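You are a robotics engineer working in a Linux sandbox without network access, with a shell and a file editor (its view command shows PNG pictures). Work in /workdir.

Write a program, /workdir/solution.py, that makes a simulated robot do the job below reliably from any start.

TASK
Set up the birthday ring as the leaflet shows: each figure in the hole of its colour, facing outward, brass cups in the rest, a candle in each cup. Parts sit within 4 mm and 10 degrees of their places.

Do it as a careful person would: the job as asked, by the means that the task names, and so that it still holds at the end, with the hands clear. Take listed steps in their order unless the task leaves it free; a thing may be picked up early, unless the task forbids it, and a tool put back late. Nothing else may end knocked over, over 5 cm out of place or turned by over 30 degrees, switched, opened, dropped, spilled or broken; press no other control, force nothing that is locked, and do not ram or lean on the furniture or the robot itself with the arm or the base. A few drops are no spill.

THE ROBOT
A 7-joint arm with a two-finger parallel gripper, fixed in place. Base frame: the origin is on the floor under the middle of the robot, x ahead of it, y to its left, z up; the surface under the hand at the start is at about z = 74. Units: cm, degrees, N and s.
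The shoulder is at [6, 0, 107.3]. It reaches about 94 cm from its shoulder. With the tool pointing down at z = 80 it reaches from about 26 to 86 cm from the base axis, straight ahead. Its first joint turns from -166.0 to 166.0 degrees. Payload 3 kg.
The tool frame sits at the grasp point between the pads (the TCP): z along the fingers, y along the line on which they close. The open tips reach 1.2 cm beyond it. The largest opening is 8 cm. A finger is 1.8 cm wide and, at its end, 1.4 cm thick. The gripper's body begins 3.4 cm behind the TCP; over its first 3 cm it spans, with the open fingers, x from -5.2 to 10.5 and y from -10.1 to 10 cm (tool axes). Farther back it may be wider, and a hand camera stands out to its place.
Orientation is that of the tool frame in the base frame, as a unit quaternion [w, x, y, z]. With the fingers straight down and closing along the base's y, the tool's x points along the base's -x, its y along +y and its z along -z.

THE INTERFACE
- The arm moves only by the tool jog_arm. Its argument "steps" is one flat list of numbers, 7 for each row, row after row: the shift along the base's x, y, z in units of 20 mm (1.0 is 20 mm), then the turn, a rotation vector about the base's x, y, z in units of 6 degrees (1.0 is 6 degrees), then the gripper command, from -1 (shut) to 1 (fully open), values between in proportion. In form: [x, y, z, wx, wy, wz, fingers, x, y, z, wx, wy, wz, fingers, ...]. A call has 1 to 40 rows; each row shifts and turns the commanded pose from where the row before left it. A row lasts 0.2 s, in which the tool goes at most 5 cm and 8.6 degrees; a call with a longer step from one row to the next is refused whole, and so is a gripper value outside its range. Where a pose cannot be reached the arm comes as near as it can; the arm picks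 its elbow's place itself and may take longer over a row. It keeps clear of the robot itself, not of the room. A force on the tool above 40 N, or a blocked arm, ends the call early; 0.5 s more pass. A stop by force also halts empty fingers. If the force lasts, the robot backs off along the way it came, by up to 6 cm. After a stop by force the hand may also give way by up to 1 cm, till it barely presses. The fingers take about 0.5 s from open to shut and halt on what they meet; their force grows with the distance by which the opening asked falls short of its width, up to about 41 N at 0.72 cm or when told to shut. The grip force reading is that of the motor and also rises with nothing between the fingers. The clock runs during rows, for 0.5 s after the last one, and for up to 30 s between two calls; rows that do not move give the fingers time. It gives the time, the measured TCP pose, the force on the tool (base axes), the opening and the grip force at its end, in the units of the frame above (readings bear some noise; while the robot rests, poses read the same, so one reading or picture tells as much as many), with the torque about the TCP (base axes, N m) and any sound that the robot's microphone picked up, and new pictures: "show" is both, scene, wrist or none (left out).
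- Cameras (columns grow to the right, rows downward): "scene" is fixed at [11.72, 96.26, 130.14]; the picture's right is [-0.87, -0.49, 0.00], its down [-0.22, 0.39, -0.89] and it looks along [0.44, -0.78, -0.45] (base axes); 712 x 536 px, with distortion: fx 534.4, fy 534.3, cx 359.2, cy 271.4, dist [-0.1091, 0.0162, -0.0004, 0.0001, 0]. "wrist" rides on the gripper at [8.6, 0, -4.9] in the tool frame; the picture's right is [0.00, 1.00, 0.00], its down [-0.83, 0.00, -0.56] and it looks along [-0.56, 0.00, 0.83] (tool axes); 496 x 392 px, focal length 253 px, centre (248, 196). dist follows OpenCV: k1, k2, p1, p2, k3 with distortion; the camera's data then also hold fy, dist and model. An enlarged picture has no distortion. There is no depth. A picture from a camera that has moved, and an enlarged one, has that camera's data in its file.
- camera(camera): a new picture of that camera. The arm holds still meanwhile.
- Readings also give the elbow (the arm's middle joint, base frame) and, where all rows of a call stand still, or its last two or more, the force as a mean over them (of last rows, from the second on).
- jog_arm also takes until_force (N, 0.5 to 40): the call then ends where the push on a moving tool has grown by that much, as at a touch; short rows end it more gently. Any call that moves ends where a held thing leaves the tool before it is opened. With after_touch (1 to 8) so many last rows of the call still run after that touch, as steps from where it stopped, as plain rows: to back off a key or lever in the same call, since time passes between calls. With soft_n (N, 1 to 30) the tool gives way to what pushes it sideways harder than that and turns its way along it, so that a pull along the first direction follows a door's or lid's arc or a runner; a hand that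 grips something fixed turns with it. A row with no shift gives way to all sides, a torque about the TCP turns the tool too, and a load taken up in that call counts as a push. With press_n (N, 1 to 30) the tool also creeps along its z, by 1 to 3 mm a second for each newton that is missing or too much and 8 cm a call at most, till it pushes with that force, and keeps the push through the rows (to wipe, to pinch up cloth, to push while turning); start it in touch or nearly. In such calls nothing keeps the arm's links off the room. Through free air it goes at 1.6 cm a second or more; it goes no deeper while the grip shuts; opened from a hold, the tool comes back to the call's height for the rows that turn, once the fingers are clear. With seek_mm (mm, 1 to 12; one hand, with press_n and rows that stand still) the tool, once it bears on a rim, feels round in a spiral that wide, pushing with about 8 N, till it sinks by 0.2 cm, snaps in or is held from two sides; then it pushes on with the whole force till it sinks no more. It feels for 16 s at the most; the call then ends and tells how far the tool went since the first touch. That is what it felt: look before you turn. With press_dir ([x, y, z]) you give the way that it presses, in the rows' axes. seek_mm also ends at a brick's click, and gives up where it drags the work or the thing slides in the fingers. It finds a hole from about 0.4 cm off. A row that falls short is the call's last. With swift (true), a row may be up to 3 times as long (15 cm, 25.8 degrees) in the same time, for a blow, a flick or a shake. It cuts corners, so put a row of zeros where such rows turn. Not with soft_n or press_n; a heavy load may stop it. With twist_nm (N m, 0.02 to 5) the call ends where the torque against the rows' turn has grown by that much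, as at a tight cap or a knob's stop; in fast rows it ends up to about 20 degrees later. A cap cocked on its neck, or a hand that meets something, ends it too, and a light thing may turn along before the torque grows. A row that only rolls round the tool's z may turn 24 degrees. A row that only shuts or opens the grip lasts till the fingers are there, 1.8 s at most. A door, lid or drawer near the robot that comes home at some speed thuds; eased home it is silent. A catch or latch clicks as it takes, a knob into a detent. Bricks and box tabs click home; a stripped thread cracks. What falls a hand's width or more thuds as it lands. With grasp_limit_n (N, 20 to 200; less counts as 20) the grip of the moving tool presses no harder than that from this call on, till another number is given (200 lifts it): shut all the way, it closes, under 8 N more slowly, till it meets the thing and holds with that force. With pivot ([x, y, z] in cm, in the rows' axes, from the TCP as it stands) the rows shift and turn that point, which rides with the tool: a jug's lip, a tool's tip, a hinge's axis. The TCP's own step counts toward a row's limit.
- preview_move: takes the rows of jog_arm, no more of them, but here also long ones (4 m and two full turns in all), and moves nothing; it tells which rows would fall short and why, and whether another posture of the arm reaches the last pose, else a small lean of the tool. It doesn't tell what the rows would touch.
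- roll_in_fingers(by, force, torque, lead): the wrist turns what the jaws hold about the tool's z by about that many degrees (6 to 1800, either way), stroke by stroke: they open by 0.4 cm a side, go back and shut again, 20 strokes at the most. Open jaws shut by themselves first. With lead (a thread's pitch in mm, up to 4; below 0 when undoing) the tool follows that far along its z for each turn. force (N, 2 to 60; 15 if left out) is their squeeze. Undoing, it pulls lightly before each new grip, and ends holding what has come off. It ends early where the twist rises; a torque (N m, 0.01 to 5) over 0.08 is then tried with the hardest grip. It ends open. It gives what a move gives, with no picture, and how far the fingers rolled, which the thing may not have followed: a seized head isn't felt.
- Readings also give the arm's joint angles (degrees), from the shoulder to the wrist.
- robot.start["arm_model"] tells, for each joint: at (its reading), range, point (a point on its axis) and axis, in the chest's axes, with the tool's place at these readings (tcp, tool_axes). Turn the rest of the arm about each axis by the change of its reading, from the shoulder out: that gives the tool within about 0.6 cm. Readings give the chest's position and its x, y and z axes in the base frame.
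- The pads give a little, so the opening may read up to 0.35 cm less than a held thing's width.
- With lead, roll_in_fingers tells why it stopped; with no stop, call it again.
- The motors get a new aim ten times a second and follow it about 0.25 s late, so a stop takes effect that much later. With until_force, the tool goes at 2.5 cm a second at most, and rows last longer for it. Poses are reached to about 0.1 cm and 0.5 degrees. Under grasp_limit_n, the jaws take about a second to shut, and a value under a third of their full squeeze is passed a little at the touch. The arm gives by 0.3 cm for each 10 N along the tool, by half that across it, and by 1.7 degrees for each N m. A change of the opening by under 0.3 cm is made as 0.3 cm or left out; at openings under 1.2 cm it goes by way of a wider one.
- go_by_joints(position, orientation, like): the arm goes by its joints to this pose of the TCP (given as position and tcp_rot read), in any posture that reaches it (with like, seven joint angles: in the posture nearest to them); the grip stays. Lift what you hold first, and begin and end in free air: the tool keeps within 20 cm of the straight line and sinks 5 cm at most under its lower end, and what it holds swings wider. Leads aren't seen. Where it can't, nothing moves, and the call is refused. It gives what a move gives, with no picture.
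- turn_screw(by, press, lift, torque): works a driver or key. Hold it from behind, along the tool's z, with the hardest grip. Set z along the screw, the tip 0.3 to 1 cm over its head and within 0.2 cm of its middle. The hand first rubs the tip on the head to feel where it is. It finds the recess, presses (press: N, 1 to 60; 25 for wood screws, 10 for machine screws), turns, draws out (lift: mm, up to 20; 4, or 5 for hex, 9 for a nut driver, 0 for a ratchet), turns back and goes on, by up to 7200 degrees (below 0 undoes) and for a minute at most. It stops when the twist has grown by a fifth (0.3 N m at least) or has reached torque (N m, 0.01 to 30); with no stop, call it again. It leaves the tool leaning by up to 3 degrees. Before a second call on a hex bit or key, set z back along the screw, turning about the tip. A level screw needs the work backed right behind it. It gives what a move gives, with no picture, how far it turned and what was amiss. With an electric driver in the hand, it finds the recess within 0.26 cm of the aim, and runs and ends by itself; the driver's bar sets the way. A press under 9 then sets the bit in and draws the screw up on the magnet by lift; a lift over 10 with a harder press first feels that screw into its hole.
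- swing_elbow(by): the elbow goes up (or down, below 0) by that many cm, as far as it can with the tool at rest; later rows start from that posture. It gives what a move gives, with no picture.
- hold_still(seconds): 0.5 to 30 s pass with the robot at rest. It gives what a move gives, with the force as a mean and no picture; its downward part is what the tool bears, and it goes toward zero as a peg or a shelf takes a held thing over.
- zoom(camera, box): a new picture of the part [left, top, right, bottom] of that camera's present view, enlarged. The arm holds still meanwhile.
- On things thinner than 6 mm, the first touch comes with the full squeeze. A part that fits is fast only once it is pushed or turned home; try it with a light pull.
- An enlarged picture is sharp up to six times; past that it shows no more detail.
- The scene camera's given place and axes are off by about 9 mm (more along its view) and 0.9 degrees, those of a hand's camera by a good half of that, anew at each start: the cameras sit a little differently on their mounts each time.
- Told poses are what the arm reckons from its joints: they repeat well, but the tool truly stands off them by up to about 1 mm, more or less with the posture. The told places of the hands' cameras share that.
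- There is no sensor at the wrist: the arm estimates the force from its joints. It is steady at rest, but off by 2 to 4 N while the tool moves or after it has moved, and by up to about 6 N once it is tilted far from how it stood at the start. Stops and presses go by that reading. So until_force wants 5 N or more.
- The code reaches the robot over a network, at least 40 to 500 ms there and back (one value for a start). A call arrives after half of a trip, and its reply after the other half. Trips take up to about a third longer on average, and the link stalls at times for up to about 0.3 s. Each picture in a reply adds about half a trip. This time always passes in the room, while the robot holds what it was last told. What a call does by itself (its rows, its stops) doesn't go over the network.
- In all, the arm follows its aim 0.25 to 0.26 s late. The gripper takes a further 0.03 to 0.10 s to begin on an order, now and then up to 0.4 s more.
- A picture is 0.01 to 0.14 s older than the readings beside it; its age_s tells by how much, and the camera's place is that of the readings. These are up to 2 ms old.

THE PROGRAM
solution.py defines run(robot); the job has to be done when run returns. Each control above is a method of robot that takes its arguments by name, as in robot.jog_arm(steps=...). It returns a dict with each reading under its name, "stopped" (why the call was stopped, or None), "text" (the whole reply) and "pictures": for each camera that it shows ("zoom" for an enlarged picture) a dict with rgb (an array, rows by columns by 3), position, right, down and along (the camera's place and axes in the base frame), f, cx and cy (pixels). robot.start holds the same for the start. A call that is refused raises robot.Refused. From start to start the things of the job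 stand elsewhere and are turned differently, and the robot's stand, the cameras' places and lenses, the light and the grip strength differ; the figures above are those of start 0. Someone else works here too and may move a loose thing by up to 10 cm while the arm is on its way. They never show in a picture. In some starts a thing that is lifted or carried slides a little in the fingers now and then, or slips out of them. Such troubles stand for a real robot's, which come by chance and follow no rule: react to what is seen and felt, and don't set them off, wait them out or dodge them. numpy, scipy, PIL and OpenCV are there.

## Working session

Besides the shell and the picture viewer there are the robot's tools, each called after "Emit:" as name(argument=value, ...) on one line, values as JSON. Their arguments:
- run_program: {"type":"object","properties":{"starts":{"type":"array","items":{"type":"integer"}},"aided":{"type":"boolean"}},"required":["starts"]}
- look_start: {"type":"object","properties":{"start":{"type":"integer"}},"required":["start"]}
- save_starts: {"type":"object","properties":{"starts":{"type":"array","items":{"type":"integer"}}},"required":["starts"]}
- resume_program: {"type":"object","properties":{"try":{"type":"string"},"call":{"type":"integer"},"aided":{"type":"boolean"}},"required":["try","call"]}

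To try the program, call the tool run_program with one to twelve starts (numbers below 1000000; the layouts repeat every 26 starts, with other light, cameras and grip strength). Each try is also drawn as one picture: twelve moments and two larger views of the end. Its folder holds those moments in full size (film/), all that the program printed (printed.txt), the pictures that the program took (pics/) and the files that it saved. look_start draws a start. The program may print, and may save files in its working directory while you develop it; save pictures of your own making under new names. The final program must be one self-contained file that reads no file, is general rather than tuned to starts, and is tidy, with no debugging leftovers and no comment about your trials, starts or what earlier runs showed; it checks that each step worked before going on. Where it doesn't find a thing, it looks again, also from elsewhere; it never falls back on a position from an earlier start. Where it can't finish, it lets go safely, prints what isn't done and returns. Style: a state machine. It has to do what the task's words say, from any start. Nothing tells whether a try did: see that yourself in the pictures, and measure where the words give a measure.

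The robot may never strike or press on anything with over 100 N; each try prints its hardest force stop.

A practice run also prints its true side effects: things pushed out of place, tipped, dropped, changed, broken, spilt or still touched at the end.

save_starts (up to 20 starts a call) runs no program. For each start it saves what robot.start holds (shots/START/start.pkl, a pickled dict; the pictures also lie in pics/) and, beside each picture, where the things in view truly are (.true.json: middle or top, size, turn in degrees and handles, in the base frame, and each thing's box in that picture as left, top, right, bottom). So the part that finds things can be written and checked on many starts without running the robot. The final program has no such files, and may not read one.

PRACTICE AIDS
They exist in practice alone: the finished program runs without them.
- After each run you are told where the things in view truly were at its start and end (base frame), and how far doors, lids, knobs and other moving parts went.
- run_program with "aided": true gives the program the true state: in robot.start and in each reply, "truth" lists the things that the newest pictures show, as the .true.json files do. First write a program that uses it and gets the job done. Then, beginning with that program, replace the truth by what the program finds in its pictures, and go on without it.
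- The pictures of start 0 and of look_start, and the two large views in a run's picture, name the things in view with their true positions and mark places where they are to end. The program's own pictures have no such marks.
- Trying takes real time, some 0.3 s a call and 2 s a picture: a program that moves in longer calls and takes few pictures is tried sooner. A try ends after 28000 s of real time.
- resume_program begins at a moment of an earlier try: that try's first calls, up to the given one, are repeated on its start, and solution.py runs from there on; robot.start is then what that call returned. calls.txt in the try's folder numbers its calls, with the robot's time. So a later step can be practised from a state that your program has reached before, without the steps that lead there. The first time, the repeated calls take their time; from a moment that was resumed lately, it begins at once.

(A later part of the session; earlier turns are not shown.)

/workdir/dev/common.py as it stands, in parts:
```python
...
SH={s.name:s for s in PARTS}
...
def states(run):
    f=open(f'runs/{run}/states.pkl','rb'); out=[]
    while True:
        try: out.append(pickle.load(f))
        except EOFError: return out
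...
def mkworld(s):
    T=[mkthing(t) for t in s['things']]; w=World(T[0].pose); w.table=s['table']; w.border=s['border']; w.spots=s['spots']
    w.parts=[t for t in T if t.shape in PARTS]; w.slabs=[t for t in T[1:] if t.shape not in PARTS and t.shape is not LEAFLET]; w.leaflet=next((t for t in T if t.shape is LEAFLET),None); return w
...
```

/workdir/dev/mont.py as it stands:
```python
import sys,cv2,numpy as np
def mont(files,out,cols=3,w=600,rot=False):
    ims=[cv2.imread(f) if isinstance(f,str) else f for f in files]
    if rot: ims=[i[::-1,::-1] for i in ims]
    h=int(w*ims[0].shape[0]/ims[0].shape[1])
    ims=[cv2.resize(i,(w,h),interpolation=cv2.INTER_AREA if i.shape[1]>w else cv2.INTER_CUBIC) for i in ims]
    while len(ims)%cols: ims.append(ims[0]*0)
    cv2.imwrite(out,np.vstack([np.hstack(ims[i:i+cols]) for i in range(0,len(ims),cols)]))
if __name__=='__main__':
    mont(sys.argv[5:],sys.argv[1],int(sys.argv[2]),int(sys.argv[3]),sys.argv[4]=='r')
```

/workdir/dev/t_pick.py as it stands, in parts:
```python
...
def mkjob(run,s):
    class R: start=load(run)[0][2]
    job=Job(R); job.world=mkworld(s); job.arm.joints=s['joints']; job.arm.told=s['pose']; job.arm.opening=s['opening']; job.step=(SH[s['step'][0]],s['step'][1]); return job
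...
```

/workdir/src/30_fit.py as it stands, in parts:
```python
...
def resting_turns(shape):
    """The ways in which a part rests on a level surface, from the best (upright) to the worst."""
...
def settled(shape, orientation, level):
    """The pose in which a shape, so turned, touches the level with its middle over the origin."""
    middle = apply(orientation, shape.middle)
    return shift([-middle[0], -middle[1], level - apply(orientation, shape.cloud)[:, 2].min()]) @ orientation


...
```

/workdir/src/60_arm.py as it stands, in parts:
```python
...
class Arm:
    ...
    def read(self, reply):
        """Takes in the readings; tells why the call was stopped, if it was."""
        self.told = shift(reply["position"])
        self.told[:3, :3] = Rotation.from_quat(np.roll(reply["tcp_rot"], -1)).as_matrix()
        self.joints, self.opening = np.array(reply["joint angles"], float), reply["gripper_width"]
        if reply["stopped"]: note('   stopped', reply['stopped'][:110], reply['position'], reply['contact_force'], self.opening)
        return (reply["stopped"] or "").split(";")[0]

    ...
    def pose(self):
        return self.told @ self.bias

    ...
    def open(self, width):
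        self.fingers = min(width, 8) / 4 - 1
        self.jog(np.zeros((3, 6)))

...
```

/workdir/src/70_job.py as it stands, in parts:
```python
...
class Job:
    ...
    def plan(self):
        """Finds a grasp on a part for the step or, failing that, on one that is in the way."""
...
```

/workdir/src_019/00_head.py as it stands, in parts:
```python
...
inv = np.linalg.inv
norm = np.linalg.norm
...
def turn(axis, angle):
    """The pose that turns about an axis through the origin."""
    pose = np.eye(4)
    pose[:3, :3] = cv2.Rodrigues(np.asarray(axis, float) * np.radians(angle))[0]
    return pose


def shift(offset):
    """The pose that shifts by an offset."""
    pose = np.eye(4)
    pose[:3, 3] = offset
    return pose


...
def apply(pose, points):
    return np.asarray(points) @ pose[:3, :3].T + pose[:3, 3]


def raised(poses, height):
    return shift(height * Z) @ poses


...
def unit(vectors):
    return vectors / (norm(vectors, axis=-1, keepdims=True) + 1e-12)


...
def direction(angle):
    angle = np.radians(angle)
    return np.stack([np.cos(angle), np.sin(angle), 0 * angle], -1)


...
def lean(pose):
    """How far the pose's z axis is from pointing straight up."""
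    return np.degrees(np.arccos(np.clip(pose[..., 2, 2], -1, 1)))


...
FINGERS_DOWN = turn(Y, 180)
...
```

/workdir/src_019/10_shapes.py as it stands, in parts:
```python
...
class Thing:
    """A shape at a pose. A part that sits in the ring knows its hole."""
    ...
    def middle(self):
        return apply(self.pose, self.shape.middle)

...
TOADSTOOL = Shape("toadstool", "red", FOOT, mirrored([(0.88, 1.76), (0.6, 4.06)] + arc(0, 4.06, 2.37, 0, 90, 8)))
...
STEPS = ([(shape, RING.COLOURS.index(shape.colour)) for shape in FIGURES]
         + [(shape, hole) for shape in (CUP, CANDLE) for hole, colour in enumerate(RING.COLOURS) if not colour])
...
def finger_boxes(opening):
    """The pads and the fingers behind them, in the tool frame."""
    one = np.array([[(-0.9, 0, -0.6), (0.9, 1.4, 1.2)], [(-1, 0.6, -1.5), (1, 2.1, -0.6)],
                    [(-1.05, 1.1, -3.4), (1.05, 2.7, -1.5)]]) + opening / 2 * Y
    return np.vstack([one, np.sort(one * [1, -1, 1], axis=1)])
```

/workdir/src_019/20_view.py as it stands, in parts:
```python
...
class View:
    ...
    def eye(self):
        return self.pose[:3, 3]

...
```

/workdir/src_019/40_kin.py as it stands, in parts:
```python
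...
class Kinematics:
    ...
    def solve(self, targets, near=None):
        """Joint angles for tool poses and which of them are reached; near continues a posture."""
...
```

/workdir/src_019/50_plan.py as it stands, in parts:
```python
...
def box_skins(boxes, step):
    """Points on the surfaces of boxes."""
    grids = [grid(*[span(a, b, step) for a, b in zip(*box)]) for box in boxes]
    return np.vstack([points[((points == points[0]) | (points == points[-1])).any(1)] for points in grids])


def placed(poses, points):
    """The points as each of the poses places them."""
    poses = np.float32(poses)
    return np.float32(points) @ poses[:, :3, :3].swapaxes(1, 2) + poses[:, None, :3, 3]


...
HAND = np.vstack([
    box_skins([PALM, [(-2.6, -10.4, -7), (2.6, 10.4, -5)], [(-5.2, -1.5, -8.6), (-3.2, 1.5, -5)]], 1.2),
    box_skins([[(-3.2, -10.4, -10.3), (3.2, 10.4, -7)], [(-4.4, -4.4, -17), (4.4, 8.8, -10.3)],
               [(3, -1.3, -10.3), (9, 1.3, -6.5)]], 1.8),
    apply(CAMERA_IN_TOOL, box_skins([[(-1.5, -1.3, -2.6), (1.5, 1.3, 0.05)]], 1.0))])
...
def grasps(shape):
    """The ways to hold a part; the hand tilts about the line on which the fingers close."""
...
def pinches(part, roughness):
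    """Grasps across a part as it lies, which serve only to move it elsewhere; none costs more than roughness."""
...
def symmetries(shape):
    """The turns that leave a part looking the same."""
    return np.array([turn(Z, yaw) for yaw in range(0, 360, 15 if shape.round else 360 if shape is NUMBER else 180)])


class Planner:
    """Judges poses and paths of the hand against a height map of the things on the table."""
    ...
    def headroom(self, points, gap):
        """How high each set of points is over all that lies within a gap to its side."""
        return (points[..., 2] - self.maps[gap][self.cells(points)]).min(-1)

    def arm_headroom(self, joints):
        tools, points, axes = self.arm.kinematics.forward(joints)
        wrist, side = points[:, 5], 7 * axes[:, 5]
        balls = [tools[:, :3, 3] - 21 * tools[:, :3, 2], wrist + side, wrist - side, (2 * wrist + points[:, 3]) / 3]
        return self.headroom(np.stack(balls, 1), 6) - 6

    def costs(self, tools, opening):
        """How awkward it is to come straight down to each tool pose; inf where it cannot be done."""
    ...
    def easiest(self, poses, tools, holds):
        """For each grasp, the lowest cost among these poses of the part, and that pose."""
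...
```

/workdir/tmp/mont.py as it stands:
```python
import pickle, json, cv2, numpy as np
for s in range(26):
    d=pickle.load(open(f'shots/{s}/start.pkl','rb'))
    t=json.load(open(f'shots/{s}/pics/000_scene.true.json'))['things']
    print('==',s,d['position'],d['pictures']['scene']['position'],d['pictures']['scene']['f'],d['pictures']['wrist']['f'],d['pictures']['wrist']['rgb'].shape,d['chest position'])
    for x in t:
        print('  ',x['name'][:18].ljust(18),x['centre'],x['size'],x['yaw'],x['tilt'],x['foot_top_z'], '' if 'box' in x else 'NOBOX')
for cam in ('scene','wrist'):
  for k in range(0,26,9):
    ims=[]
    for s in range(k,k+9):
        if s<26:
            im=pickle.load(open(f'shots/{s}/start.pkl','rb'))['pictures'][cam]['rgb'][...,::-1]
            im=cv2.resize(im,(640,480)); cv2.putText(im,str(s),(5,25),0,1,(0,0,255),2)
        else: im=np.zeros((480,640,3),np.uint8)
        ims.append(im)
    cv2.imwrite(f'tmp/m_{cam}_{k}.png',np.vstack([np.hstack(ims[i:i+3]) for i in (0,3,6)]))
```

Emit:
run_program(starts=[2600,5202,7805,13008,26010,39011,52014,65016,91018,130020,390022,780025])

```text
start 2600: the program ran to its end; ended at 858 s after 441 calls; force stops 0; side effects: none; picture: runs/025_start2600/film.png
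truly, at the start (base frame, cm): birthday ring middle [68.8, 14.5, 75.0], turned -101.0 degrees; wooden number middle [80.1, 39.7, 77.9], turned -72.0 degrees; wooden tree middle [46.7, 41.8, 75.0], turned -90.0 degrees; wooden toadstool middle [43.0, 34.0, 77.2], turned -149.0 degrees; wooden heart middle [75.1, 52.7, 77.3], turned -62.0 degrees; wooden star middle [69.7, 60.8, 77.5], turned -27.0 degrees; brass cup middle [41.2, -15.4, 75.6], turned -119.0 degrees; beeswax candle middle [64.3, -4.3, 79.0], turned -90.0 degrees; brass cup middle [77.4, -18.0, 75.6], turned -43.0 degrees; beeswax candle middle [64.3, -10.1, 79.0], turned -90.0 degrees; brass cup middle [49.4, -1.0, 75.6], turned 32.0 degrees; beeswax candle middle [64.3, -15.9, 79.0], turned -90.0 degrees; brass cup middle [49.8, -26.6, 75.6], turned -166.0 degrees; beeswax candle middle [64.3, -21.7, 79.0], turned -90.0 degrees; candle block middle [60.5, -13.0, 75.0], turned -90.0 degrees; figure block middle [60.5, 42.0, 75.0], turned -90.0 degrees
truly, at the end (base frame, cm): birthday ring middle [68.8, 14.5, 75.0], turned -101.0 degrees; wooden number middle [59.0, 16.8, 78.5], turned -102.0 degrees; wooden tree middle [77.3, 9.4, 78.5], turned -121.0 degrees; wooden toadstool middle [65.3, 5.2, 77.8], turned -21.0 degrees; wooden heart middle [68.9, 24.5, 77.9], turned 180.0 degrees; wooden star middle [78.6, 16.1, 78.1], turned -81.0 degrees; brass cup middle [75.3, 22.1, 76.2], turned -115.0 degrees; beeswax candle middle [60.1, 9.6, 80.8], turned -76.0 degrees; brass cup middle [72.1, 5.1, 76.2], turned 37.0 degrees; beeswax candle middle [72.1, 5.1, 80.8], turned -71.0 degrees; brass cup middle [60.1, 9.7, 76.2], turned -1.0 degrees; beeswax candle middle [75.3, 22.0, 80.8], turned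 -56.0 degrees; brass cup middle [62.4, 22.3, 76.2], turned -37.0 degrees; beeswax candle middle [62.4, 22.3, 80.8], turned -36.0 degrees; leaflet middle [94.7, 14.6, 87.3], turned -89.0 degrees; candle block middle [60.5, -13.0, 75.0], turned -90.0 degrees
The ring is set up.

start 5202: the program ran to its end; ended at 897 s after 443 calls; force stops 0; side effects: none; picture: runs/025_start5202/film.png
truly, at the start (base frame, cm): birthday ring middle [70.7, -0.4, 75.0], turned 88.0 degrees; wooden number middle [73.3, 20.3, 77.9], turned 46.0 degrees; wooden tree middle [56.1, 45.2, 77.9], turned 86.0 degrees; wooden toadstool middle [74.6, 45.7, 77.2], turned -2.0 degrees; wooden heart middle [72.9, 33.5, 77.3], turned 127.0 degrees; wooden star middle [46.1, 27.0, 77.5], turned -127.0 degrees; brass cup middle [47.6, -36.3, 75.6], turned -142.0 degrees; beeswax candle middle [64.3, -19.3, 79.0], turned -90.0 degrees; brass cup middle [46.3, -20.8, 75.6], turned 48.0 degrees; beeswax candle middle [64.3, -25.1, 79.0], turned -90.0 degrees; brass cup middle [73.3, -24.0, 75.6], turned 8.0 degrees; beeswax candle middle [64.3, -30.9, 79.0], turned -90.0 degrees; brass cup middle [82.1, -35.0, 75.6], turned -65.0 degrees; beeswax candle middle [64.3, -36.7, 79.0], turned -90.0 degrees; candle block middle [60.5, -28.0, 75.0], turned -90.0 degrees
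truly, at the end (base frame, cm): birthday ring middle [70.7, -0.4, 75.0], turned 88.0 degrees; wooden number middle [80.7, -1.2, 78.5], turned 89.0 degrees; wooden tree middle [61.4, 3.3, 78.5], turned 68.0 degrees; wooden toadstool middle [72.7, 9.4, 77.8], turned 168.0 degrees; wooden heart middle [72.1, -10.3, 77.9], turned 9.0 degrees; wooden star middle [61.2, -3.6, 78.1], turned 108.0 degrees; brass cup middle [65.5, -8.9, 76.2], turned -158.0 degrees; beeswax candle middle [78.6, 5.9, 80.8], turned -67.0 degrees; brass cup middle [78.1, -7.1, 76.2], turned 27.0 degrees; beeswax candle middle [66.0, 8.4, 80.8], turned -62.0 degrees; brass cup middle [78.6, 5.8, 76.2], turned 2.0 degrees; beeswax candle middle [65.5, -8.9, 80.8], turned -77.0 degrees; brass cup middle [66.0, 8.4, 76.2], turned 158.0 degrees; beeswax candle middle [78.2, -7.1, 80.8], turned -56.0 degrees; leaflet middle [95.4, -0.5, 87.3], turned -90.0 degrees; candle block middle [60.5, -28.0, 75.0], turned -90.0 degrees
carry: stopped in row 5: the held thing left the tool
The ring is set up.

start 7805: the program ran to its end; ended at 838 s after 456 calls; force stops 0; side effects: none; picture: runs/025_start7805/film.png
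truly, at the start (base frame, cm): birthday ring middle [62.7, 19.2, 75.0], turned 86.0 degrees; wooden number middle [72.1, 40.1, 77.9], turned 89.0 degrees; wooden tree middle [43.9, 36.2, 77.9], turned -103.0 degrees; wooden toadstool middle [74.7, 54.2, 77.2], turned -36.0 degrees; wooden heart middle [73.1, 45.6, 77.3], turned 179.0 degrees; wooden star middle [65.7, 65.0, 77.5], turned 66.0 degrees; brass cup middle [44.7, 2.9, 75.6], turned 173.0 degrees; beeswax candle middle [64.4, 0.7, 79.0], turned -90.0 degrees; brass cup middle [59.7, -25.0, 75.6], turned -40.0 degrees; beeswax candle middle [64.4, -5.1, 79.0], turned -90.0 degrees; brass cup middle [75.1, -2.6, 75.6], turned -66.0 degrees; beeswax candle middle [64.4, -10.9, 79.0], turned -90.0 degrees; brass cup middle [74.7, -16.1, 75.6], turned 43.0 degrees; beeswax candle middle [64.4, -16.7, 79.0], turned -90.0 degrees; candle block middle [60.6, -8.0, 75.0], turned -90.0 degrees
truly, at the end (base frame, cm): birthday ring middle [62.7, 19.2, 75.0], turned 86.0 degrees; wooden number middle [72.7, 18.0, 78.5], turned 86.0 degrees; wooden tree middle [53.5, 23.2, 78.5], turned -114.0 degrees; wooden toadstool middle [77.5, 58.2, 75.0], turned -31.0 degrees; wooden heart middle [63.7, 9.2, 77.9], turned 6.0 degrees; wooden star middle [53.1, 16.4, 78.1], turned 106.0 degrees; brass cup middle [70.7, 25.0, 76.2], turned -149.0 degrees; beeswax candle middle [70.7, 25.0, 80.8], turned -69.0 degrees; brass cup middle [69.8, 12.2, 76.2], turned 82.0 degrees; beeswax candle middle [58.3, 28.1, 80.8], turned -49.0 degrees; brass cup middle [58.3, 28.1, 76.2], turned -9.0 degrees; beeswax candle middle [57.2, 10.9, 80.8], turned -64.0 degrees; brass cup middle [57.1, 10.9, 76.2], turned -9.0 degrees; beeswax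 candle middle [69.8, 12.2, 80.8], turned -74.0 degrees; candle block middle [60.6, -8.0, 75.0], turned -90.0 degrees; leaflet middle [92.5, 27.6, 87.3], turned -96.0 degrees
grip: stopped in row 6: the held thing left the tool
plan: the hand cannot get at the toadstool
plan: the hand cannot get at the toadstool
plan: the hand cannot get at the toadstool
plan: the hand cannot get at the toadstool
plan: the hand cannot get at the toadstool
plan: the hand cannot get at the toadstool
Not done: toadstool at hole 3

start 13008: the program ran to its end; ended at 695 s after 393 calls; force stops 0; side effects: none; picture: runs/025_start13008/film.png
truly, at the start (base frame, cm): birthday ring middle [68.6, 19.5, 75.0], turned -1.0 degrees; wooden number middle [74.4, 44.8, 77.9], turned 89.0 degrees; wooden tree middle [46.2, 25.1, 77.9], turned 22.0 degrees; wooden toadstool middle [50.6, 60.4, 77.2], turned -42.0 degrees; wooden heart middle [38.7, 38.2, 77.3], turned -151.0 degrees; wooden star middle [65.9, 60.8, 77.5], turned -163.0 degrees; brass cup middle [55.7, -27.0, 75.6], turned -45.0 degrees; beeswax candle middle [64.3, 0.7, 79.0], turned -90.0 degrees; brass cup middle [48.0, 0.5, 75.6], turned -101.0 degrees; beeswax candle middle [64.3, -5.1, 79.0], turned -90.0 degrees; brass cup middle [70.8, -20.9, 75.6], turned 136.0 degrees; beeswax candle middle [64.3, -10.9, 79.0], turned -90.0 degrees; brass cup middle [75.7, 0.2, 75.6], turned -131.0 degrees; beeswax candle middle [64.3, -16.7, 79.0], turned -90.0 degrees
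truly, at the end (base frame, cm): birthday ring middle [68.6, 19.5, 75.0], turned -1.0 degrees; wooden number middle [68.0, 9.5, 78.5], turned -1.0 degrees; wooden tree middle [72.2, 28.9, 78.5], turned -21.0 degrees; wooden toadstool middle [78.4, 17.7, 77.8], turned -101.0 degrees; wooden heart middle [58.8, 17.9, 77.9], turned 99.0 degrees; wooden star middle [65.3, 28.9, 78.1], turned 19.0 degrees; brass cup middle [62.1, 11.9, 76.2], turned 94.0 degrees; beeswax candle middle [74.9, 11.8, 80.8], turned -80.0 degrees; brass cup middle [77.3, 24.4, 76.2], turned -41.0 degrees; beeswax candle middle [77.3, 24.4, 80.8], turned -60.0 degrees; brass cup middle [60.0, 24.6, 76.2], turned -178.0 degrees; beeswax candle middle [60.1, 24.6, 80.8], turned -60.0 degrees; brass cup middle [74.9, 11.8, 76.2], turned 133.0 degrees; beeswax candle middle [62.1, 11.9, 80.8], turned -55.0 degrees; leaflet middle [94.5, 15.9, 87.3], turned -92.0 degrees; candle block middle [60.5, -8.0, 75.0], turned -90.0 degrees
The ring is set up.

start 26010: the program ran to its end; ended at 607 s after 386 calls; force stops 0; side effects: none; picture: runs/025_start26010/film.png
truly, at the start (base frame, cm): birthday ring middle [68.6, 25.4, 75.0], turned -85.0 degrees; wooden number middle [50.0, 53.6, 77.9], turned 154.0 degrees; wooden tree middle [53.6, 71.0, 77.9], turned 123.0 degrees; wooden toadstool middle [43.5, 26.4, 77.2], turned -173.0 degrees; wooden heart middle [73.0, 43.7, 77.3], turned 51.0 degrees; wooden star middle [48.0, 37.9, 77.5], turned 147.0 degrees; brass cup middle [70.9, 5.1, 75.6], turned -128.0 degrees; beeswax candle middle [61.0, 6.7, 79.0], turned -87.0 degrees; brass cup middle [70.5, -3.9, 75.6], turned -77.0 degrees; beeswax candle middle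 [61.2, 0.9, 79.0], turned -87.0 degrees; brass cup middle [47.8, -11.1, 75.6], turned -154.0 degrees; beeswax candle middle [61.5, -4.9, 79.0], turned -87.0 degrees; brass cup middle [70.8, -19.2, 75.6], turned -93.0 degrees; beeswax candle middle [61.8, -10.7, 79.0], turned -87.0 degrees; candle block middle [57.6, -2.2, 75.0], turned -87.0 degrees
truly, at the end (base frame, cm): birthday ring middle [68.6, 25.4, 75.0], turned -84.0 degrees; wooden number middle [58.5, 24.9, 78.5], turned -85.0 degrees; wooden tree middle [78.3, 22.9, 78.5], turned 76.0 degrees; wooden toadstool middle [67.8, 15.5, 77.8], turned 175.0 degrees; wooden heart middle [65.9, 35.1, 77.9], turned 15.0 degrees; wooden star middle [77.6, 29.8, 78.1], turned 115.0 degrees; brass cup middle [61.5, 18.3, 76.2], turned -138.0 degrees; beeswax candle middle [61.5, 18.3, 80.8], turned -72.0 degrees; brass cup middle [74.4, 17.3, 76.2], turned -57.0 degrees; beeswax candle middle [74.4, 17.3, 80.8], turned -67.0 degrees; brass cup middle [72.7, 34.5, 76.2], turned -129.0 degrees; beeswax candle middle [72.7, 34.4, 80.8], turned -52.0 degrees; brass cup middle [60.3, 31.0, 76.2], turned -176.0 degrees; beeswax candle middle [60.3, 31.0, 80.8], turned -47.0 degrees; leaflet middle [95.4, 24.5, 87.3], turned -90.0 degrees; candle block middle [57.6, -2.2, 75.0], turned -87.0 degrees
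The ring is set up.

start 39011: the program ran to its end; ended at 626 s after 393 calls; force stops 0; side effects: none; picture: runs/025_start39011/film.png
truly, at the start (base frame, cm): birthday ring middle [66.1, 18.5, 75.0], turned -91.0 degrees; wooden number middle [71.1, 63.0, 77.9], turned -50.0 degrees; wooden tree middle [74.6, 40.2, 77.9], turned -24.0 degrees; wooden toadstool middle [47.3, 58.9, 77.2], turned -103.0 degrees; wooden heart middle [48.0, 49.8, 77.3], turned -18.0 degrees; wooden star middle [43.9, 42.1, 77.5], turned 126.0 degrees; brass cup middle [38.9, 3.0, 75.6], turned 23.0 degrees; beeswax candle middle [64.3, 0.7, 79.0], turned -90.0 degrees; brass cup middle [62.1, -26.3, 75.6], turned 49.0 degrees; beeswax candle middle [64.3, -5.1, 79.0], turned -90.0 degrees; brass cup middle [79.4, -6.0, 75.6], turned -98.0 degrees; beeswax candle middle [64.3, -10.9, 79.0], turned -90.0 degrees; brass cup middle [45.7, -6.0, 75.6], turned 67.0 degrees; beeswax candle middle [64.3, -16.7, 79.0], turned -90.0 degrees; candle block middle [60.5, -8.0, 75.0], turned -90.0 degrees
truly, at the end (base frame, cm): birthday ring middle [66.1, 18.4, 75.0], turned -91.0 degrees; wooden number middle [56.1, 19.2, 78.5], turned -92.0 degrees; wooden tree middle [75.4, 14.8, 78.5], turned 69.0 degrees; wooden toadstool middle [64.1, 8.7, 77.8], turned -11.0 degrees; wooden heart middle [64.6, 28.3, 77.9], turned 9.0 degrees; wooden star middle [75.6, 21.7, 78.1], turned 110.0 degrees; brass cup middle [70.9, 9.6, 76.2], turned 37.0 degrees; beeswax candle middle [58.3, 12.2, 80.8], turned -82.0 degrees; brass cup middle [58.5, 25.0, 76.2], turned 142.0 degrees; beeswax candle middle [70.8, 9.6, 80.8], turned -77.0 degrees; brass cup middle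 [58.3, 12.2, 76.2], turned -149.0 degrees; beeswax candle middle [71.3, 26.9, 80.8], turned -62.0 degrees; brass cup middle [71.3, 26.9, 76.2], turned 53.0 degrees; beeswax candle middle [58.5, 25.0, 80.8], turned -56.0 degrees; leaflet middle [91.7, 24.5, 87.3], turned -85.0 degrees; candle block middle [60.5, -8.0, 75.0], turned -90.0 degrees
The ring is set up.

start 52014: the program ran to its end; ended at 729 s after 442 calls; force stops 0; side effects: none; picture: runs/025_start52014/film.png
truly, at the start (base frame, cm): birthday ring middle [67.4, 20.4, 75.0], turned -94.0 degrees; wooden number middle [36.9, 30.8, 77.9], turned -48.0 degrees; wooden tree middle [47.3, 52.0, 77.9], turned 177.0 degrees; wooden toadstool middle [76.9, 51.3, 77.2], turned 2.0 degrees; wooden heart middle [45.9, 17.9, 77.3], turned -103.0 degrees; wooden star middle [72.6, 39.9, 77.5], turned 2.0 degrees; brass cup middle [49.0, -25.2, 75.6], turned 21.0 degrees; beeswax candle middle [62.7, 1.3, 79.0], turned -89.0 degrees; brass cup middle [43.7, 10.8, 75.6], turned 8.0 degrees; beeswax candle middle [62.8, -4.5, 79.0], turned -89.0 degrees; brass cup middle [79.0, -15.0, 75.6], turned 66.0 degrees; beeswax candle middle [62.9, -10.3, 79.0], turned -89.0 degrees; brass cup middle [69.5, -8.3, 75.6], turned -129.0 degrees; beeswax candle middle [63.0, -16.1, 79.0], turned -89.0 degrees; candle block middle [59.1, -7.4, 75.0], turned -89.0 degrees
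truly, at the end (base frame, cm): birthday ring middle [67.4, 20.4, 75.0], turned -94.0 degrees; wooden number middle [57.5, 21.6, 78.5], turned -94.0 degrees; wooden tree middle [76.6, 16.4, 78.5], turned -114.0 degrees; wooden toadstool middle [65.1, 10.7, 77.8], turned 166.0 degrees; wooden heart middle [66.3, 30.4, 77.9], turned -173.0 degrees; wooden star middle [77.0, 23.3, 78.1], turned 107.0 degrees; brass cup middle [60.2, 27.3, 76.2], turned 157.0 degrees; beeswax candle middle [59.4, 14.5, 80.8], turned -83.0 degrees; brass cup middle [59.4, 14.5, 76.2], turned -30.0 degrees; beeswax candle middle [71.9, 11.4, 80.8], turned -78.0 degrees; brass cup middle [73.0, 28.8, 76.2], turned -178.0 degrees; beeswax candle middle [73.0, 28.8, 80.8], turned -63.0 degrees; brass cup middle [71.9, 11.4, 76.2], turned -100.0 degrees; beeswax candle middle [60.2, 27.3, 80.8], turned -43.0 degrees; leaflet middle [93.6, 14.0, 87.3], turned -88.0 degrees; candle block middle [59.1, -7.4, 75.0], turned -89.0 degrees
carry: the held thing left the tool
grip: stopped in row 6: the held thing left the tool
The ring is set up.

start 65016: the program ran to its end; ended at 647 s after 391 calls; force stops 0; side effects: none; picture: runs/025_start65016/film.png
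truly, at the start (base frame, cm): birthday ring middle [66.6, 9.5, 75.0], turned -81.0 degrees; wooden number middle [50.3, 27.9, 77.9], turned 45.0 degrees; wooden tree middle [74.1, 39.7, 77.9], turned 118.0 degrees; wooden toadstool middle [72.9, 30.7, 77.2], turned 109.0 degrees; wooden heart middle [47.0, 15.2, 77.3], turned -137.0 degrees; wooden star middle [80.8, 45.3, 77.5], turned 29.0 degrees; brass cup middle [35.9, -14.6, 75.6], turned 25.0 degrees; beeswax candle middle [64.3, -9.3, 79.0], turned -90.0 degrees; brass cup middle [76.1, -9.9, 75.6], turned 118.0 degrees; beeswax candle middle [64.3, -15.1, 79.0], turned -90.0 degrees; brass cup middle [46.0, -30.3, 75.6], turned -104.0 degrees; beeswax candle middle [64.3, -20.9, 79.0], turned -90.0 degrees; brass cup middle [67.8, -36.7, 75.6], turned -138.0 degrees; beeswax candle middle [64.3, -26.7, 79.0], turned -90.0 degrees; figure block middle [60.5, 37.0, 75.0], turned -90.0 degrees
truly, at the end (base frame, cm): birthday ring middle [66.6, 9.5, 75.0], turned -81.0 degrees; wooden number middle [56.6, 8.6, 78.5], turned -81.0 degrees; wooden tree middle [76.4, 7.6, 78.5], turned 79.0 degrees; wooden toadstool middle [66.3, -0.4, 77.8], turned -1.0 degrees; wooden heart middle [63.4, 19.0, 77.9], turned -161.0 degrees; wooden star middle [75.3, 14.4, 78.1], turned -61.0 degrees; brass cup middle [72.9, 1.7, 76.2], turned 78.0 degrees; beeswax candle middle [60.0, 2.0, 80.8], turned -72.0 degrees; brass cup middle [60.0, 2.0, 76.2], turned 120.0 degrees; beeswax candle middle [72.9, 1.7, 80.8], turned -82.0 degrees; brass cup middle [70.2, 18.8, 76.2], turned -95.0 degrees; beeswax candle middle [70.2, 18.8, 80.8], turned -52.0 degrees; brass cup middle [58.0, 14.7, 76.2], turned -50.0 degrees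; beeswax candle middle [58.0, 14.7, 80.8], turned -46.0 degrees; leaflet middle [93.2, 14.7, 87.3], turned -87.0 degrees; candle block middle [60.5, -18.0, 75.0], turned -90.0 degrees
The ring is set up.

start 91018: the program ran to its end; ended at 726 s after 456 calls; force stops 0; side effects: none; picture: runs/025_start91018/film.png
truly, at the start (base frame, cm): birthday ring middle [66.6, 19.6, 75.0], turned 6.0 degrees; wooden number middle [43.6, 41.4, 77.9], turned -81.0 degrees; wooden tree middle [46.1, 50.0, 77.9], turned 57.0 degrees; wooden toadstool middle [59.7, 67.6, 77.2], turned 34.0 degrees; wooden heart middle [65.1, 65.1, 75.0], turned 155.0 degrees; wooden star middle [80.2, 44.0, 77.5], turned 119.0 degrees; brass cup middle [44.9, 6.9, 75.6], turned -19.0 degrees; beeswax candle middle [69.3, 0.7, 79.0], turned -90.0 degrees; brass cup middle [75.1, -9.7, 75.6], turned -91.0 degrees; beeswax candle middle [69.3, -5.1, 79.0], turned -90.0 degrees; brass cup middle [76.0, 2.6, 75.6], turned -91.0 degrees; beeswax candle middle [69.3, -10.9, 79.0], turned -90.0 degrees; brass cup middle [78.1, -21.4, 75.6], turned 139.0 degrees; beeswax candle middle [69.3, -16.7, 79.0], turned -90.0 degrees; figure block middle [65.5, 47.0, 75.0], turned -90.0 degrees
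truly, at the end (base frame, cm): birthday ring middle [66.3, 19.7, 75.0], turned 5.0 degrees; wooden number middle [66.7, 9.8, 78.5], turned 5.0 degrees; wooden tree middle [68.9, 29.4, 78.5], turned -15.0 degrees; wooden toadstool middle [76.3, 18.9, 77.8], turned -95.0 degrees; wooden heart middle [56.7, 17.1, 77.9], turned -73.0 degrees; wooden star middle [62.1, 28.8, 78.1], turned -154.0 degrees; brass cup middle [74.5, 25.5, 76.2], turned 109.0 degrees; beeswax candle middle [73.4, 12.7, 80.8], turned -75.0 degrees; brass cup middle [57.2, 24.0, 76.2], turned -8.0 degrees; beeswax candle middle [74.5, 25.5, 80.8], turned -69.0 degrees; brass cup middle [73.4, 12.7, 76.2], turned -43.0 degrees; beeswax candle middle [57.2, 24.0, 80.8], turned -55.0 degrees; brass cup middle [60.6, 11.5, 76.2], turned -106.0 degrees; beeswax candle middle [60.6, 11.5, 80.8], turned -64.0 degrees; candle block middle [65.5, -8.0, 75.0], turned -90.0 degrees; leaflet middle [97.0, 28.3, 87.3], turned -91.0 degrees
check: the cup is not seen where it was let go
carry: the held thing left the tool
The ring is set up.

start 130020: the program ran to its end; ended at 692 s after 423 calls; force stops 0; side effects: none; picture: runs/025_start130020/film.png
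truly, at the start (base frame, cm): birthday ring middle [49.1, 61.7, 75.0], turned -48.0 degrees; wooden number middle [5.1, 84.0, 77.9], turned -37.0 degrees; wooden tree middle [30.0, 81.9, 77.9], turned -46.0 degrees; wooden toadstool middle [20.8, 56.7, 77.2], turned -54.0 degrees; wooden heart middle [41.8, 81.1, 77.3], turned 58.0 degrees; wooden star middle [9.7, 68.6, 75.0], turned -48.0 degrees; brass cup middle [53.7, 32.1, 75.6], turned 162.0 degrees; beeswax candle middle [59.1, 46.0, 79.0], turned -45.0 degrees; brass cup middle [46.5, 24.3, 75.6], turned 84.0 degrees; beeswax candle middle [63.2, 41.9, 79.0], turned -45.0 degrees; brass cup middle [37.0, 46.1, 75.6], turned -15.0 degrees; beeswax candle middle [67.3, 37.8, 79.0], turned -45.0 degrees; brass cup middle [74.2, 26.5, 75.6], turned -55.0 degrees; beeswax candle middle [71.4, 33.7, 79.0], turned -45.0 degrees; candle block middle [62.6, 37.1, 75.0], turned -45.0 degrees
truly, at the end (base frame, cm): birthday ring middle [49.1, 61.7, 75.0], turned -48.0 degrees; wooden number middle [41.3, 55.4, 78.5], turned -52.0 degrees; wooden tree middle [58.4, 65.3, 78.5], turned -68.0 degrees; wooden toadstool middle [54.4, 53.2, 77.8], turned 31.0 degrees; wooden heart middle [41.2, 67.8, 77.9], turned 52.0 degrees; wooden star middle [53.9, 70.5, 78.1], turned 152.0 degrees; brass cup middle [58.6, 58.6, 76.2], turned 173.0 degrees; beeswax candle middle [47.7, 51.8, 80.8], turned -38.0 degrees; brass cup middle [47.1, 71.5, 76.2], turned -85.0 degrees; beeswax candle middle [58.6, 58.6, 80.8], turned -49.0 degrees; brass cup middle [47.6, 51.8, 76.2], turned -26.0 degrees; beeswax candle middle [47.1, 71.5, 80.8], turned -79.0 degrees; brass cup middle [39.1, 61.3, 76.2], turned -129.0 degrees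; beeswax candle middle [39.1, 61.4, 80.8], turned -13.0 degrees; leaflet middle [70.9, 75.7, 87.3], turned -46.0 degrees; candle block middle [62.6, 37.1, 75.0], turned -45.0 degrees
The ring is set up.

start 390022: the program ran to its end; ended at 613 s after 387 calls; force stops 0; side effects: none; picture: runs/025_start390022/film.png
truly, at the start (base frame, cm): birthday ring middle [52.3, -39.9, 75.0], turned -135.0 degrees; wooden number middle [74.2, -1.3, 77.9], turned -127.0 degrees; wooden tree middle [56.0, -8.9, 77.9], turned 39.0 degrees; wooden toadstool middle [71.1, -32.5, 77.2], turned -34.0 degrees; wooden heart middle [52.6, -14.9, 77.3], turned 116.0 degrees; wooden star middle [88.0, -27.8, 77.5], turned 31.0 degrees; brass cup middle [43.4, -24.5, 75.6], turned 165.0 degrees; beeswax candle middle [38.9, -52.0, 79.0], turned -135.0 degrees; brass cup middle [41.9, -62.5, 75.6], turned -71.0 degrees; beeswax candle middle [34.8, -56.1, 79.0], turned -135.0 degrees; brass cup middle [24.4, -70.9, 75.6], turned -2.0 degrees; beeswax candle middle [30.7, -60.2, 79.0], turned -135.0 degrees; brass cup middle [28.7, -44.0, 75.6], turned 112.0 degrees; beeswax candle middle [26.6, -64.3, 79.0], turned -135.0 degrees; figure block middle [68.9, -16.6, 75.0], turned -135.0 degrees
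truly, at the end (base frame, cm): birthday ring middle [52.3, -39.9, 75.0], turned -135.0 degrees; wooden number middle [45.6, -32.6, 78.5], turned -135.0 degrees; wooden tree middle [56.6, -49.0, 78.5], turned 25.0 degrees; wooden toadstool middle [44.2, -45.7, 77.8], turned 125.0 degrees; wooden heart middle [58.0, -31.7, 77.9], turned 145.0 degrees; wooden star middle [61.4, -44.2, 78.1], turned 66.0 degrees; brass cup middle [42.4, -39.1, 76.2], turned 160.0 degrees; beeswax candle middle [42.4, -39.1, 80.8], turned -125.0 degrees; brass cup middle [62.0, -37.3, 76.2], turned -58.0 degrees; beeswax candle middle [49.8, -49.6, 80.8], turned -135.0 degrees; brass cup middle [51.3, -30.0, 76.2], turned -83.0 degrees; beeswax candle middle [62.0, -37.3, 80.8], turned -105.0 degrees; brass cup middle [49.8, -49.6, 76.2], turned 127.0 degrees; beeswax candle middle [51.4, -30.0, 80.8], turned -115.0 degrees; leaflet middle [69.0, -62.6, 87.3], turned -133.0 degrees; candle block middle [30.1, -55.5, 75.0], turned -135.0 degrees
The ring is set up.

start 780025: the program ran to its end; ended at 629 s after 395 calls; force stops 0; side effects: none; picture: runs/025_start780025/film.png
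truly, at the start (base frame, cm): birthday ring middle [63.6, 12.6, 75.0], turned -91.0 degrees; wooden number middle [73.4, 28.6, 77.9], turned 169.0 degrees; wooden tree middle [73.0, 37.9, 77.9], turned -117.0 degrees; wooden toadstool middle [74.3, 52.3, 77.2], turned 44.0 degrees; wooden heart middle [41.0, 23.4, 77.3], turned -128.0 degrees; wooden star middle [47.0, 54.3, 77.5], turned -172.0 degrees; brass cup middle [49.7, -34.3, 75.6], turned 112.0 degrees; beeswax candle middle [65.8, -5.8, 79.0], turned -89.0 degrees; brass cup middle [76.9, -8.1, 75.6], turned -137.0 degrees; beeswax candle middle [65.9, -11.6, 79.0], turned -89.0 degrees; brass cup middle [45.5, 11.3, 75.6], turned -106.0 degrees; beeswax candle middle [66.0, -17.4, 79.0], turned -89.0 degrees; brass cup middle [41.9, -14.6, 75.6], turned 58.0 degrees; beeswax candle middle [66.2, -23.2, 79.0], turned -89.0 degrees; candle block middle [62.2, -14.6, 75.0], turned -89.0 degrees
truly, at the end (base frame, cm): birthday ring middle [63.6, 12.6, 75.0], turned -91.0 degrees; wooden number middle [53.6, 13.2, 78.5], turned -91.0 degrees; wooden tree middle [72.9, 8.9, 78.5], turned -111.0 degrees; wooden toadstool middle [61.7, 2.8, 77.8], turned 170.0 degrees; wooden heart middle [62.1, 22.5, 77.9], turned -171.0 degrees; wooden star middle [73.0, 15.8, 78.1], turned -71.0 degrees; brass cup middle [56.0, 19.1, 76.2], turned 34.0 degrees; beeswax candle middle [55.8, 6.2, 80.8], turned -80.0 degrees; brass cup middle [68.4, 3.8, 76.2], turned -83.0 degrees; beeswax candle middle [68.5, 3.8, 80.8], turned -84.0 degrees; brass cup middle [55.8, 6.2, 76.2], turned -142.0 degrees; beeswax candle middle [68.7, 21.1, 80.8], turned -60.0 degrees; brass cup middle [68.7, 21.1, 76.2], turned 56.0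 degrees; beeswax candle middle [56.0, 19.1, 80.8], turned -55.0 degrees; leaflet middle [88.0, 26.0, 87.3], turned -90.0 degrees; candle block middle [62.2, -14.6, 75.0], turned -89.0 degrees
The ring is set up.
```

```bash
cd /workdir && cat dev/t_pick.py; grep -n 'def ' dev/common.py; grep -n '^TOLERANCE' solution.py; python3 - <<'P'
import cv2,glob,numpy as np
im=cv2.imread('/workdir/runs/025_start7805/film.png'); cv2.imwrite('/workdir/tmp/a.png',im[600:1000,40:620])
P
```

```text
"""re-runs the plan of a state: run:n"""
exec(open('dev/common.py').read())
def note(*a): print('  ',*[round(float(x),2) if isinstance(x,(float,np.floating)) else x for x in a])
def mkjob(run,s):
    class R: start=load(run)[0][2]
    job=Job(R); job.world=mkworld(s); job.arm.joints=s['joints']; job.arm.told=s['pose']; job.arm.opening=s['opening']; job.step=(SH[s['step'][0]],s['step'][1]); return job
for arg in sys.argv[1:]:
    run,n=arg.split(':'); s=[s for s in states(run) if s['n']<=int(n) and s['what']=='plan'][-1]
    job=mkjob(run,s); t=time.time()
    try: print(arg,job.plan().__name__,len(job.aside),'%.1f s'%(time.time()-t))
    except Trouble as e: print(arg,e)
3:def note(*a): pass
6:def load(run):
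11:def truths(L):
18:def overlay(v,things,k=1):
26:def calib(run):
33:    def view(n):
37:def zooms(L,a,b): return [i for i in range(a,min(b+1,len(L))) if L[i][0]=='zoom']
38:def crop(v,p,r=3,size=160,things=()):
45:def truepose(t,sh):
47:def dots(v,sh,p,k=2,things=()):
52:def states(run):
57:def mkthing(t):
61:def mkworld(s):
64:def rawview(L,n,s):
66:def log(run): return [l for l in load(run) if not isinstance(l[2],str)]
312:TOLERANCE = (0.35, 7)  # how far a part may be from its seat
```

View /workdir/tmp/a.png

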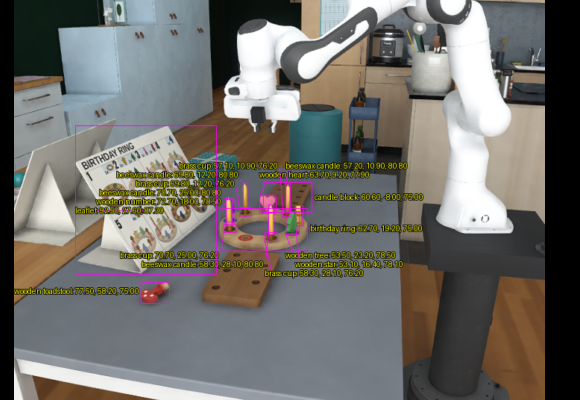

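```bash
cd /workdir && head -3 dev/common.py && cat > dev/t_far.py <<'P'
"""which lying parts far out can be taken"""
exec(open('dev/t_pick.py').read().split('for arg')[0])
def note(*a): pass
from multiprocessing import Pool
run='020_start5231'; s=[s for s in states(run) if s['what']=='plan' and s['step'][0]=='toadstool'][0]
job0=mkjob(run,s); sh0=job0.arm.kinematics.shoulder
def trial(a):
    name,xy,yaw,k=a; job=job0; job.world=w=mkworld(s); job.aside=[]; shape=SH[name]
    w.parts=[p for p in w.parts if p.shape is not shape and p.shape is not TOADSTOOL]
    w.parts.append(Thing(shape,shift([*xy,0])@settled(shape,turn(Z,yaw)@resting_turns(shape)[k],w.table)))
    job.step=[st for st in STEPS if st[0] is shape][0]
    try: job.plan(); return ('F' if job.grasp.firm else 'p' if job.grasp.cost<7 else 'r')
    except Trouble: return '.'
if __name__=='__main__':
    with Pool(8) as P:
        print('7805',P.map(trial,[('toadstool',[77.5,58.2],y,1) for y in (-31,149)]))
        b=direction(45)
        for t in (0,20,40,50,60,70):
            T=np.array([shift(sh0*[1,1,0]+r*b+75.5*Z)@turn(Z,45)@turn(Y,-t)@FINGERS_DOWN for r in np.arange(60,105,.5)])
            pl=Planner(job0.arm,job0.world,*job0.world.things); R=np.arange(60,105,.5)
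            print(t,R[job0.arm.kinematics.solve(T)[1]].max(initial=0),R[np.isfinite(pl.costs(T,6))].max(initial=0),end=' | ')
        print()
        for name in sys.argv[1:]:
            print('%-10s'%name,*['%d %s'%(r,''.join(P.map(trial,[(name,(sh0+r*b)[:2],y,1) for y in range(0,360,20)]))) for r in (84,87,90,93,96)])
P
nproc; time OMP_NUM_THREADS=1 python3 dev/t_far.py toadstool star number cup candle
```

```text
import sys,pickle,json,glob,time,os; sys.path.insert(0,'dev')
from mont import mont
def note(*a): pass
2
Still running in the background as job /tmp/bash_jobs.1000/fffea88f1021 (pid 7697).
```

```bash
cat /tmp/bash_jobs.1000/fffea88f1021/stdout /tmp/bash_jobs.1000/fffea88f1021/stderr | tail -8; ps -eo pid,pcpu,time,cmd | grep t_far | head -4 | cut -c1-90
```

```text
import sys,pickle,json,glob,time,os; sys.path.insert(0,'dev')
from mont import mont
def note(*a): pass
2
```

```bash
kill -- -$(cat /tmp/bash_jobs.1000/fffea88f1021/pid); cd /workdir && python3 - <<'P'
s=open('dev/t_far.py').read()
a=s.index("    job.step=[st"); b=s.index("if __name__")
s=s[:a]+'''    part=w.parts[-1]; pl=Planner(job.arm,w,part)
    def ok(H,turns): return np.isfinite(pl.easiest(part.pose@turns,[h.entry for h in H],H)[0])
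    if ok(grasps(shape),symmetries(shape)).any(): return 'F'
    H=pinches(part,np.inf); c=[h.cost for h,o in zip(H,ok(H,np.eye(4)[None])) if o]
    return '.' if not c else 'p' if min(c)<7 else 'r'
'''+s[b:].replace('Pool(8)','Pool(2)').replace('range(0,360,20)','range(0,360,30)').replace('(84,87,90,93,96)','(86,89,92,95)')
open('dev/t_far.py','w').write(s)
P
time OMP_NUM_THREADS=1 timeout 550 python3 -u dev/t_far.py toadstool star number
```

```text
7805 ['.', '.']
0 79.5 79.5 | 20 85.5 0.0 | 40 88.5 0.0 | 50 0.0 0.0 | 60 0.0 0.0 | 70 0.0 0.0 | 
toadstool  86 FpppFFFFFFFF 89 rrrFFFFrFFFr 92 ............ 95 ............
star       86 FpFpFFFFFFFF 89 rrrFFFFFFFFr 92 ............ 95 ............
number     86 FFrFFFFFrFFF 89 r.rFFFFrFFpp 92 ....F....... 95 ............
real	2m19.200s
user	3m56.360s
sys	0m2.143s
```

```bash
cd /workdir && grep -n -A3 '^FOOT' src/10_shapes.py | head -5; grep -n -A8 '^def finger_boxes' src/10_shapes.py; cat > dev/t_far2.py <<'P'
exec(open('dev/t_far.py').read().split('if __name__')[0])
gs=grip_sites; shape=TOADSTOOL
for z in (0.1,-0.2,-0.45,-0.7):
    grip_sites=lambda sh,t:[(shift(z*Z)@turn(Z,90),1.67,6,[0])]; grasps.cache_clear(); H=grasps(shape); out=[]
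    for yaw in (-31,149):
        best=0
        for d in np.arange(-2,2.1,0.2):
            w=mkworld(s); w.parts=[p for p in w.parts if p.shape is not shape]; xy=np.array([77.5,58.2,0]); xy+=d*unit((xy-sh0)*[1,1,0])
            part=Thing(shape,shift(xy)@settled(shape,turn(Z,yaw)@resting_turns(shape)[1],w.table))
            if d==-2: pl=Planner(job0.arm,w)
            c,P=pl.easiest(part.pose@symmetries(shape),[h.entry for h in H],H)
            if np.isfinite(c).any():
                i=c.argmin(); T=P[i]@H[i].entry; x,y,zz=apply(inv(T),part.cloud).T; m=(abs(x)<0.9)&(zz<1.2)&(abs(y)>0.75)
                best=(round(float(d),1),round(float(180-lean(T))),job0.arm.kinematics.solve([T])[0][0].round().tolist(),int(m.sum()))
        out.append(best)
    print(z,out)
P
OMP_NUM_THREADS=1 timeout 550 python3 -u dev/t_far2.py; cat dev/x_drop2.py | head -30
```

```text
171:FOOT = [(0.835, 0), (0.835, 1.4), (1.245, 1.4), (1.245, 1.76)]
172-STAR = Shape("star", "yellow", FOOT, mirrored(
173-    [(0.5, 1.76), (0.5, 3.05), (1.44, 2.54), (1.12, 4.18), (2.34, 5.29), (0.69, 5.48), (0, 6.99)]))
174-TREE = Shape("tree", "green", FOOT, mirrored(
196:def finger_boxes(opening):
197-    """The pads and the fingers behind them, in the tool frame."""
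198-    one = np.array([[(-0.9, 0, -0.6), (0.9, 1.4, 1.2)], [(-1, 0.6, -1.5), (1, 2.1, -0.6)],
199-                    [(-1.05, 1.1, -3.4), (1.05, 2.7, -1.5)]]) + opening / 2 * Y
200-    return np.vstack([one, np.sort(one * [1, -1, 1], axis=1)])
0.1 [0, 0]
-0.2 [0, 0]
-0.45 [0, 0]
-0.7 [0, 0]
_travel = Job.travel
_rng = np.random.default_rng()
def _dropping(self, target):
    arm = self.arm
    if arm.gripping and self.direct and self.count(('inject', self.step)) == 1 and _rng.random() < (0.35 if self.part.shape.round else 0.25):
        load = apply(inv(self.grasp.pose), self.part.shape.cloud[::3])
        rise, joints = Planner(arm, self.world, self.part).route(target, load)
        if rise > 0.3: arm.move(raised(arm.pose, rise))
        share = _rng.uniform(0.0, 0.7)
        path = np.linspace(arm.joints, joints, 100); poses = arm.kinematics.forward(path)[0]
        i = int(share * 99); j = i + 1
        while j < 99 and norm(difference(poses[j], poses[i])[:3]) < 9 and norm(difference(poses[j], poses[i])[3:]) < 26: j += 1
        arm.swing(path[i])
        note('INJECTED DROP', share, arm.pose[:3, 3])
        row = difference(poses[j], poses[i]) / 4 / [2, 2, 2, 6, 6, 6]
        arm.read(arm.robot.jog_arm(steps=[float(v) for f in (-1, 0, 0, 0) for v in (*row, f or min(1, (arm.opening + 1) / 4 - 1))]))
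        arm.shut(30)
        raise Trouble('injected')
    _travel(self, target)
Job.travel = _dropping
```

```bash
cd /workdir && cat > dev/t_far3.py <<'P'
exec(open('dev/t_far.py').read().split('if __name__')[0])
K=job0.arm.kinematics; print(K.low,K.high); shape=TOADSTOOL
w=mkworld(s); w.parts=[p for p in w.parts if p.shape is not shape]; pl=Planner(job0.arm,w)
for z in (0.1,-0.5):
  grip_sites=lambda sh,t:[(shift(z*Z)@turn(Z,90),1.67,6,[0])]; grasps.cache_clear(); H=grasps(shape)
  for d in (-3,-2,-1,0):
    xy=np.array([77.5,58.2,0]); xy+=d*unit((xy-sh0)*[1,1,0])
    part=Thing(shape,shift(xy)@settled(shape,turn(Z,149)@resting_turns(shape)[1],w.table))
    T=((part.pose@symmetries(shape))[:,None]@np.array([h.entry for h in H])).reshape(-1,4,4); T=T[lean(T)>95]
    J,ok=K.solve(T); r=norm((T[:,:3,3]-sh0)[:,:2],axis=1)
    print(z,d,'peg end',norm((part.pose[:3,3]-sh0)[:2]).round(1),'min r',r.min().round(1),'reached',ok.sum(),'free',np.isfinite(pl.costs(T,3)).sum())
b=direction(45); R=np.arange(80,95,.25)
for t in (30,35,40,45,50):
    print(t,[float(R[K.solve([shift(sh0*[1,1,0]+r*b+75.6*Z)@turn(Z,45)@turn(Y,-t)@turn(Z,spin)@FINGERS_DOWN for r in R])[1]].max(initial=0)) for spin in (0,90,150,180,210,270)])
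P
OMP_NUM_THREADS=1 timeout 550 python3 -u dev/t_far3.py
```

```text
[-160.  -95. -160.   31. -160.    8. -205.] [160.  95. 160. 170. 160. 175. 115.]
0.1 -3 peg end 86.2 min r 86.0 reached 44 free 0
0.1 -2 peg end 87.2 min r 87.0 reached 44 free 0
0.1 -1 peg end 88.2 min r 88.0 reached 36 free 0
0.1 0 peg end 89.2 min r 89.0 reached 0 free 0
-0.5 -3 peg end 86.2 min r 85.5 reached 60 free 4
-0.5 -2 peg end 87.2 min r 86.5 reached 44 free 0
-0.5 -1 peg end 88.2 min r 87.5 reached 36 free 0
-0.5 0 peg end 89.2 min r 88.5 reached 20 free 0
30 [87.5, 87.5, 87.5, 87.5, 0.0, 87.5]
35 [88.0, 88.0, 88.0, 88.0, 0.0, 88.0]
40 [88.5, 88.5, 88.5, 88.5, 0.0, 88.5]
45 [88.75, 88.75, 88.75, 88.75, 0.0, 88.75]
50 [0.0, 0.0, 0.0, 0.0, 0.0, 0.0]
```

```bash
cd /workdir && python3 - <<'P'
s=open('dev/t_far3.py').read()
s=s[:s.index("    print(z,d,'peg")]+'''    T,J=T[ok],J[ok]
    if not len(T): continue
    A,oka=K.solve(raised(T,12),J); f=pl.headroom(placed(T,box_skins(finger_boxes(3),0.6)),0.25)>0.12; h=pl.headroom(placed(T,HAND),0.5); a=pl.arm_headroom(J)
    print(z,d,len(T),'tilts',sorted(set((180-lean(T)).round().tolist())),'above',oka.sum(),'fingers',f.sum(),'hand',(h>0.5).sum(),h.max().round(1),'arm',(a>0.5).sum(),a.max().round(1))
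print([(t.shape.name,t.middle.round().tolist()) for t in w.things if t.middle[1]>30])
'''
open('dev/t_far3.py','w').write(s.replace('print(K.low,K.high); ',''))
P
OMP_NUM_THREADS=1 timeout 550 python3 -u dev/t_far3.py
```

```text
0.1 -3 44 tilts [32.0, 42.0, 52.0, 62.0, 72.0, 82.0] above 44 fingers 44 hand 0 -1.2 arm 36 5.9
0.1 -2 44 tilts [32.0, 42.0, 52.0, 62.0, 72.0, 82.0] above 44 fingers 44 hand 0 -0.8 arm 28 5.9
0.1 -1 36 tilts [42.0, 52.0, 62.0, 72.0, 82.0] above 36 fingers 36 hand 0 -1.1 arm 8 2.4
-0.5 -3 60 tilts [22.0, 32.0, 42.0, 52.0, 62.0, 72.0, 82.0] above 52 fingers 60 hand 4 0.8 arm 52 6.9
-0.5 -2 44 tilts [32.0, 42.0, 52.0, 62.0, 72.0, 82.0] above 44 fingers 44 hand 0 -1.1 arm 36 6.0
-0.5 -1 36 tilts [42.0, 52.0, 62.0, 72.0, 82.0] above 36 fingers 36 hand 0 -2.0 arm 20 2.7
-0.5 0 20 tilts [52.0, 82.0] above 20 fingers 20 hand 0 -1.0 arm 0 -0.1
[('block', [60.0, 47.0, 75.0]), ('number', [72.0, 40.0, 78.0])]
```

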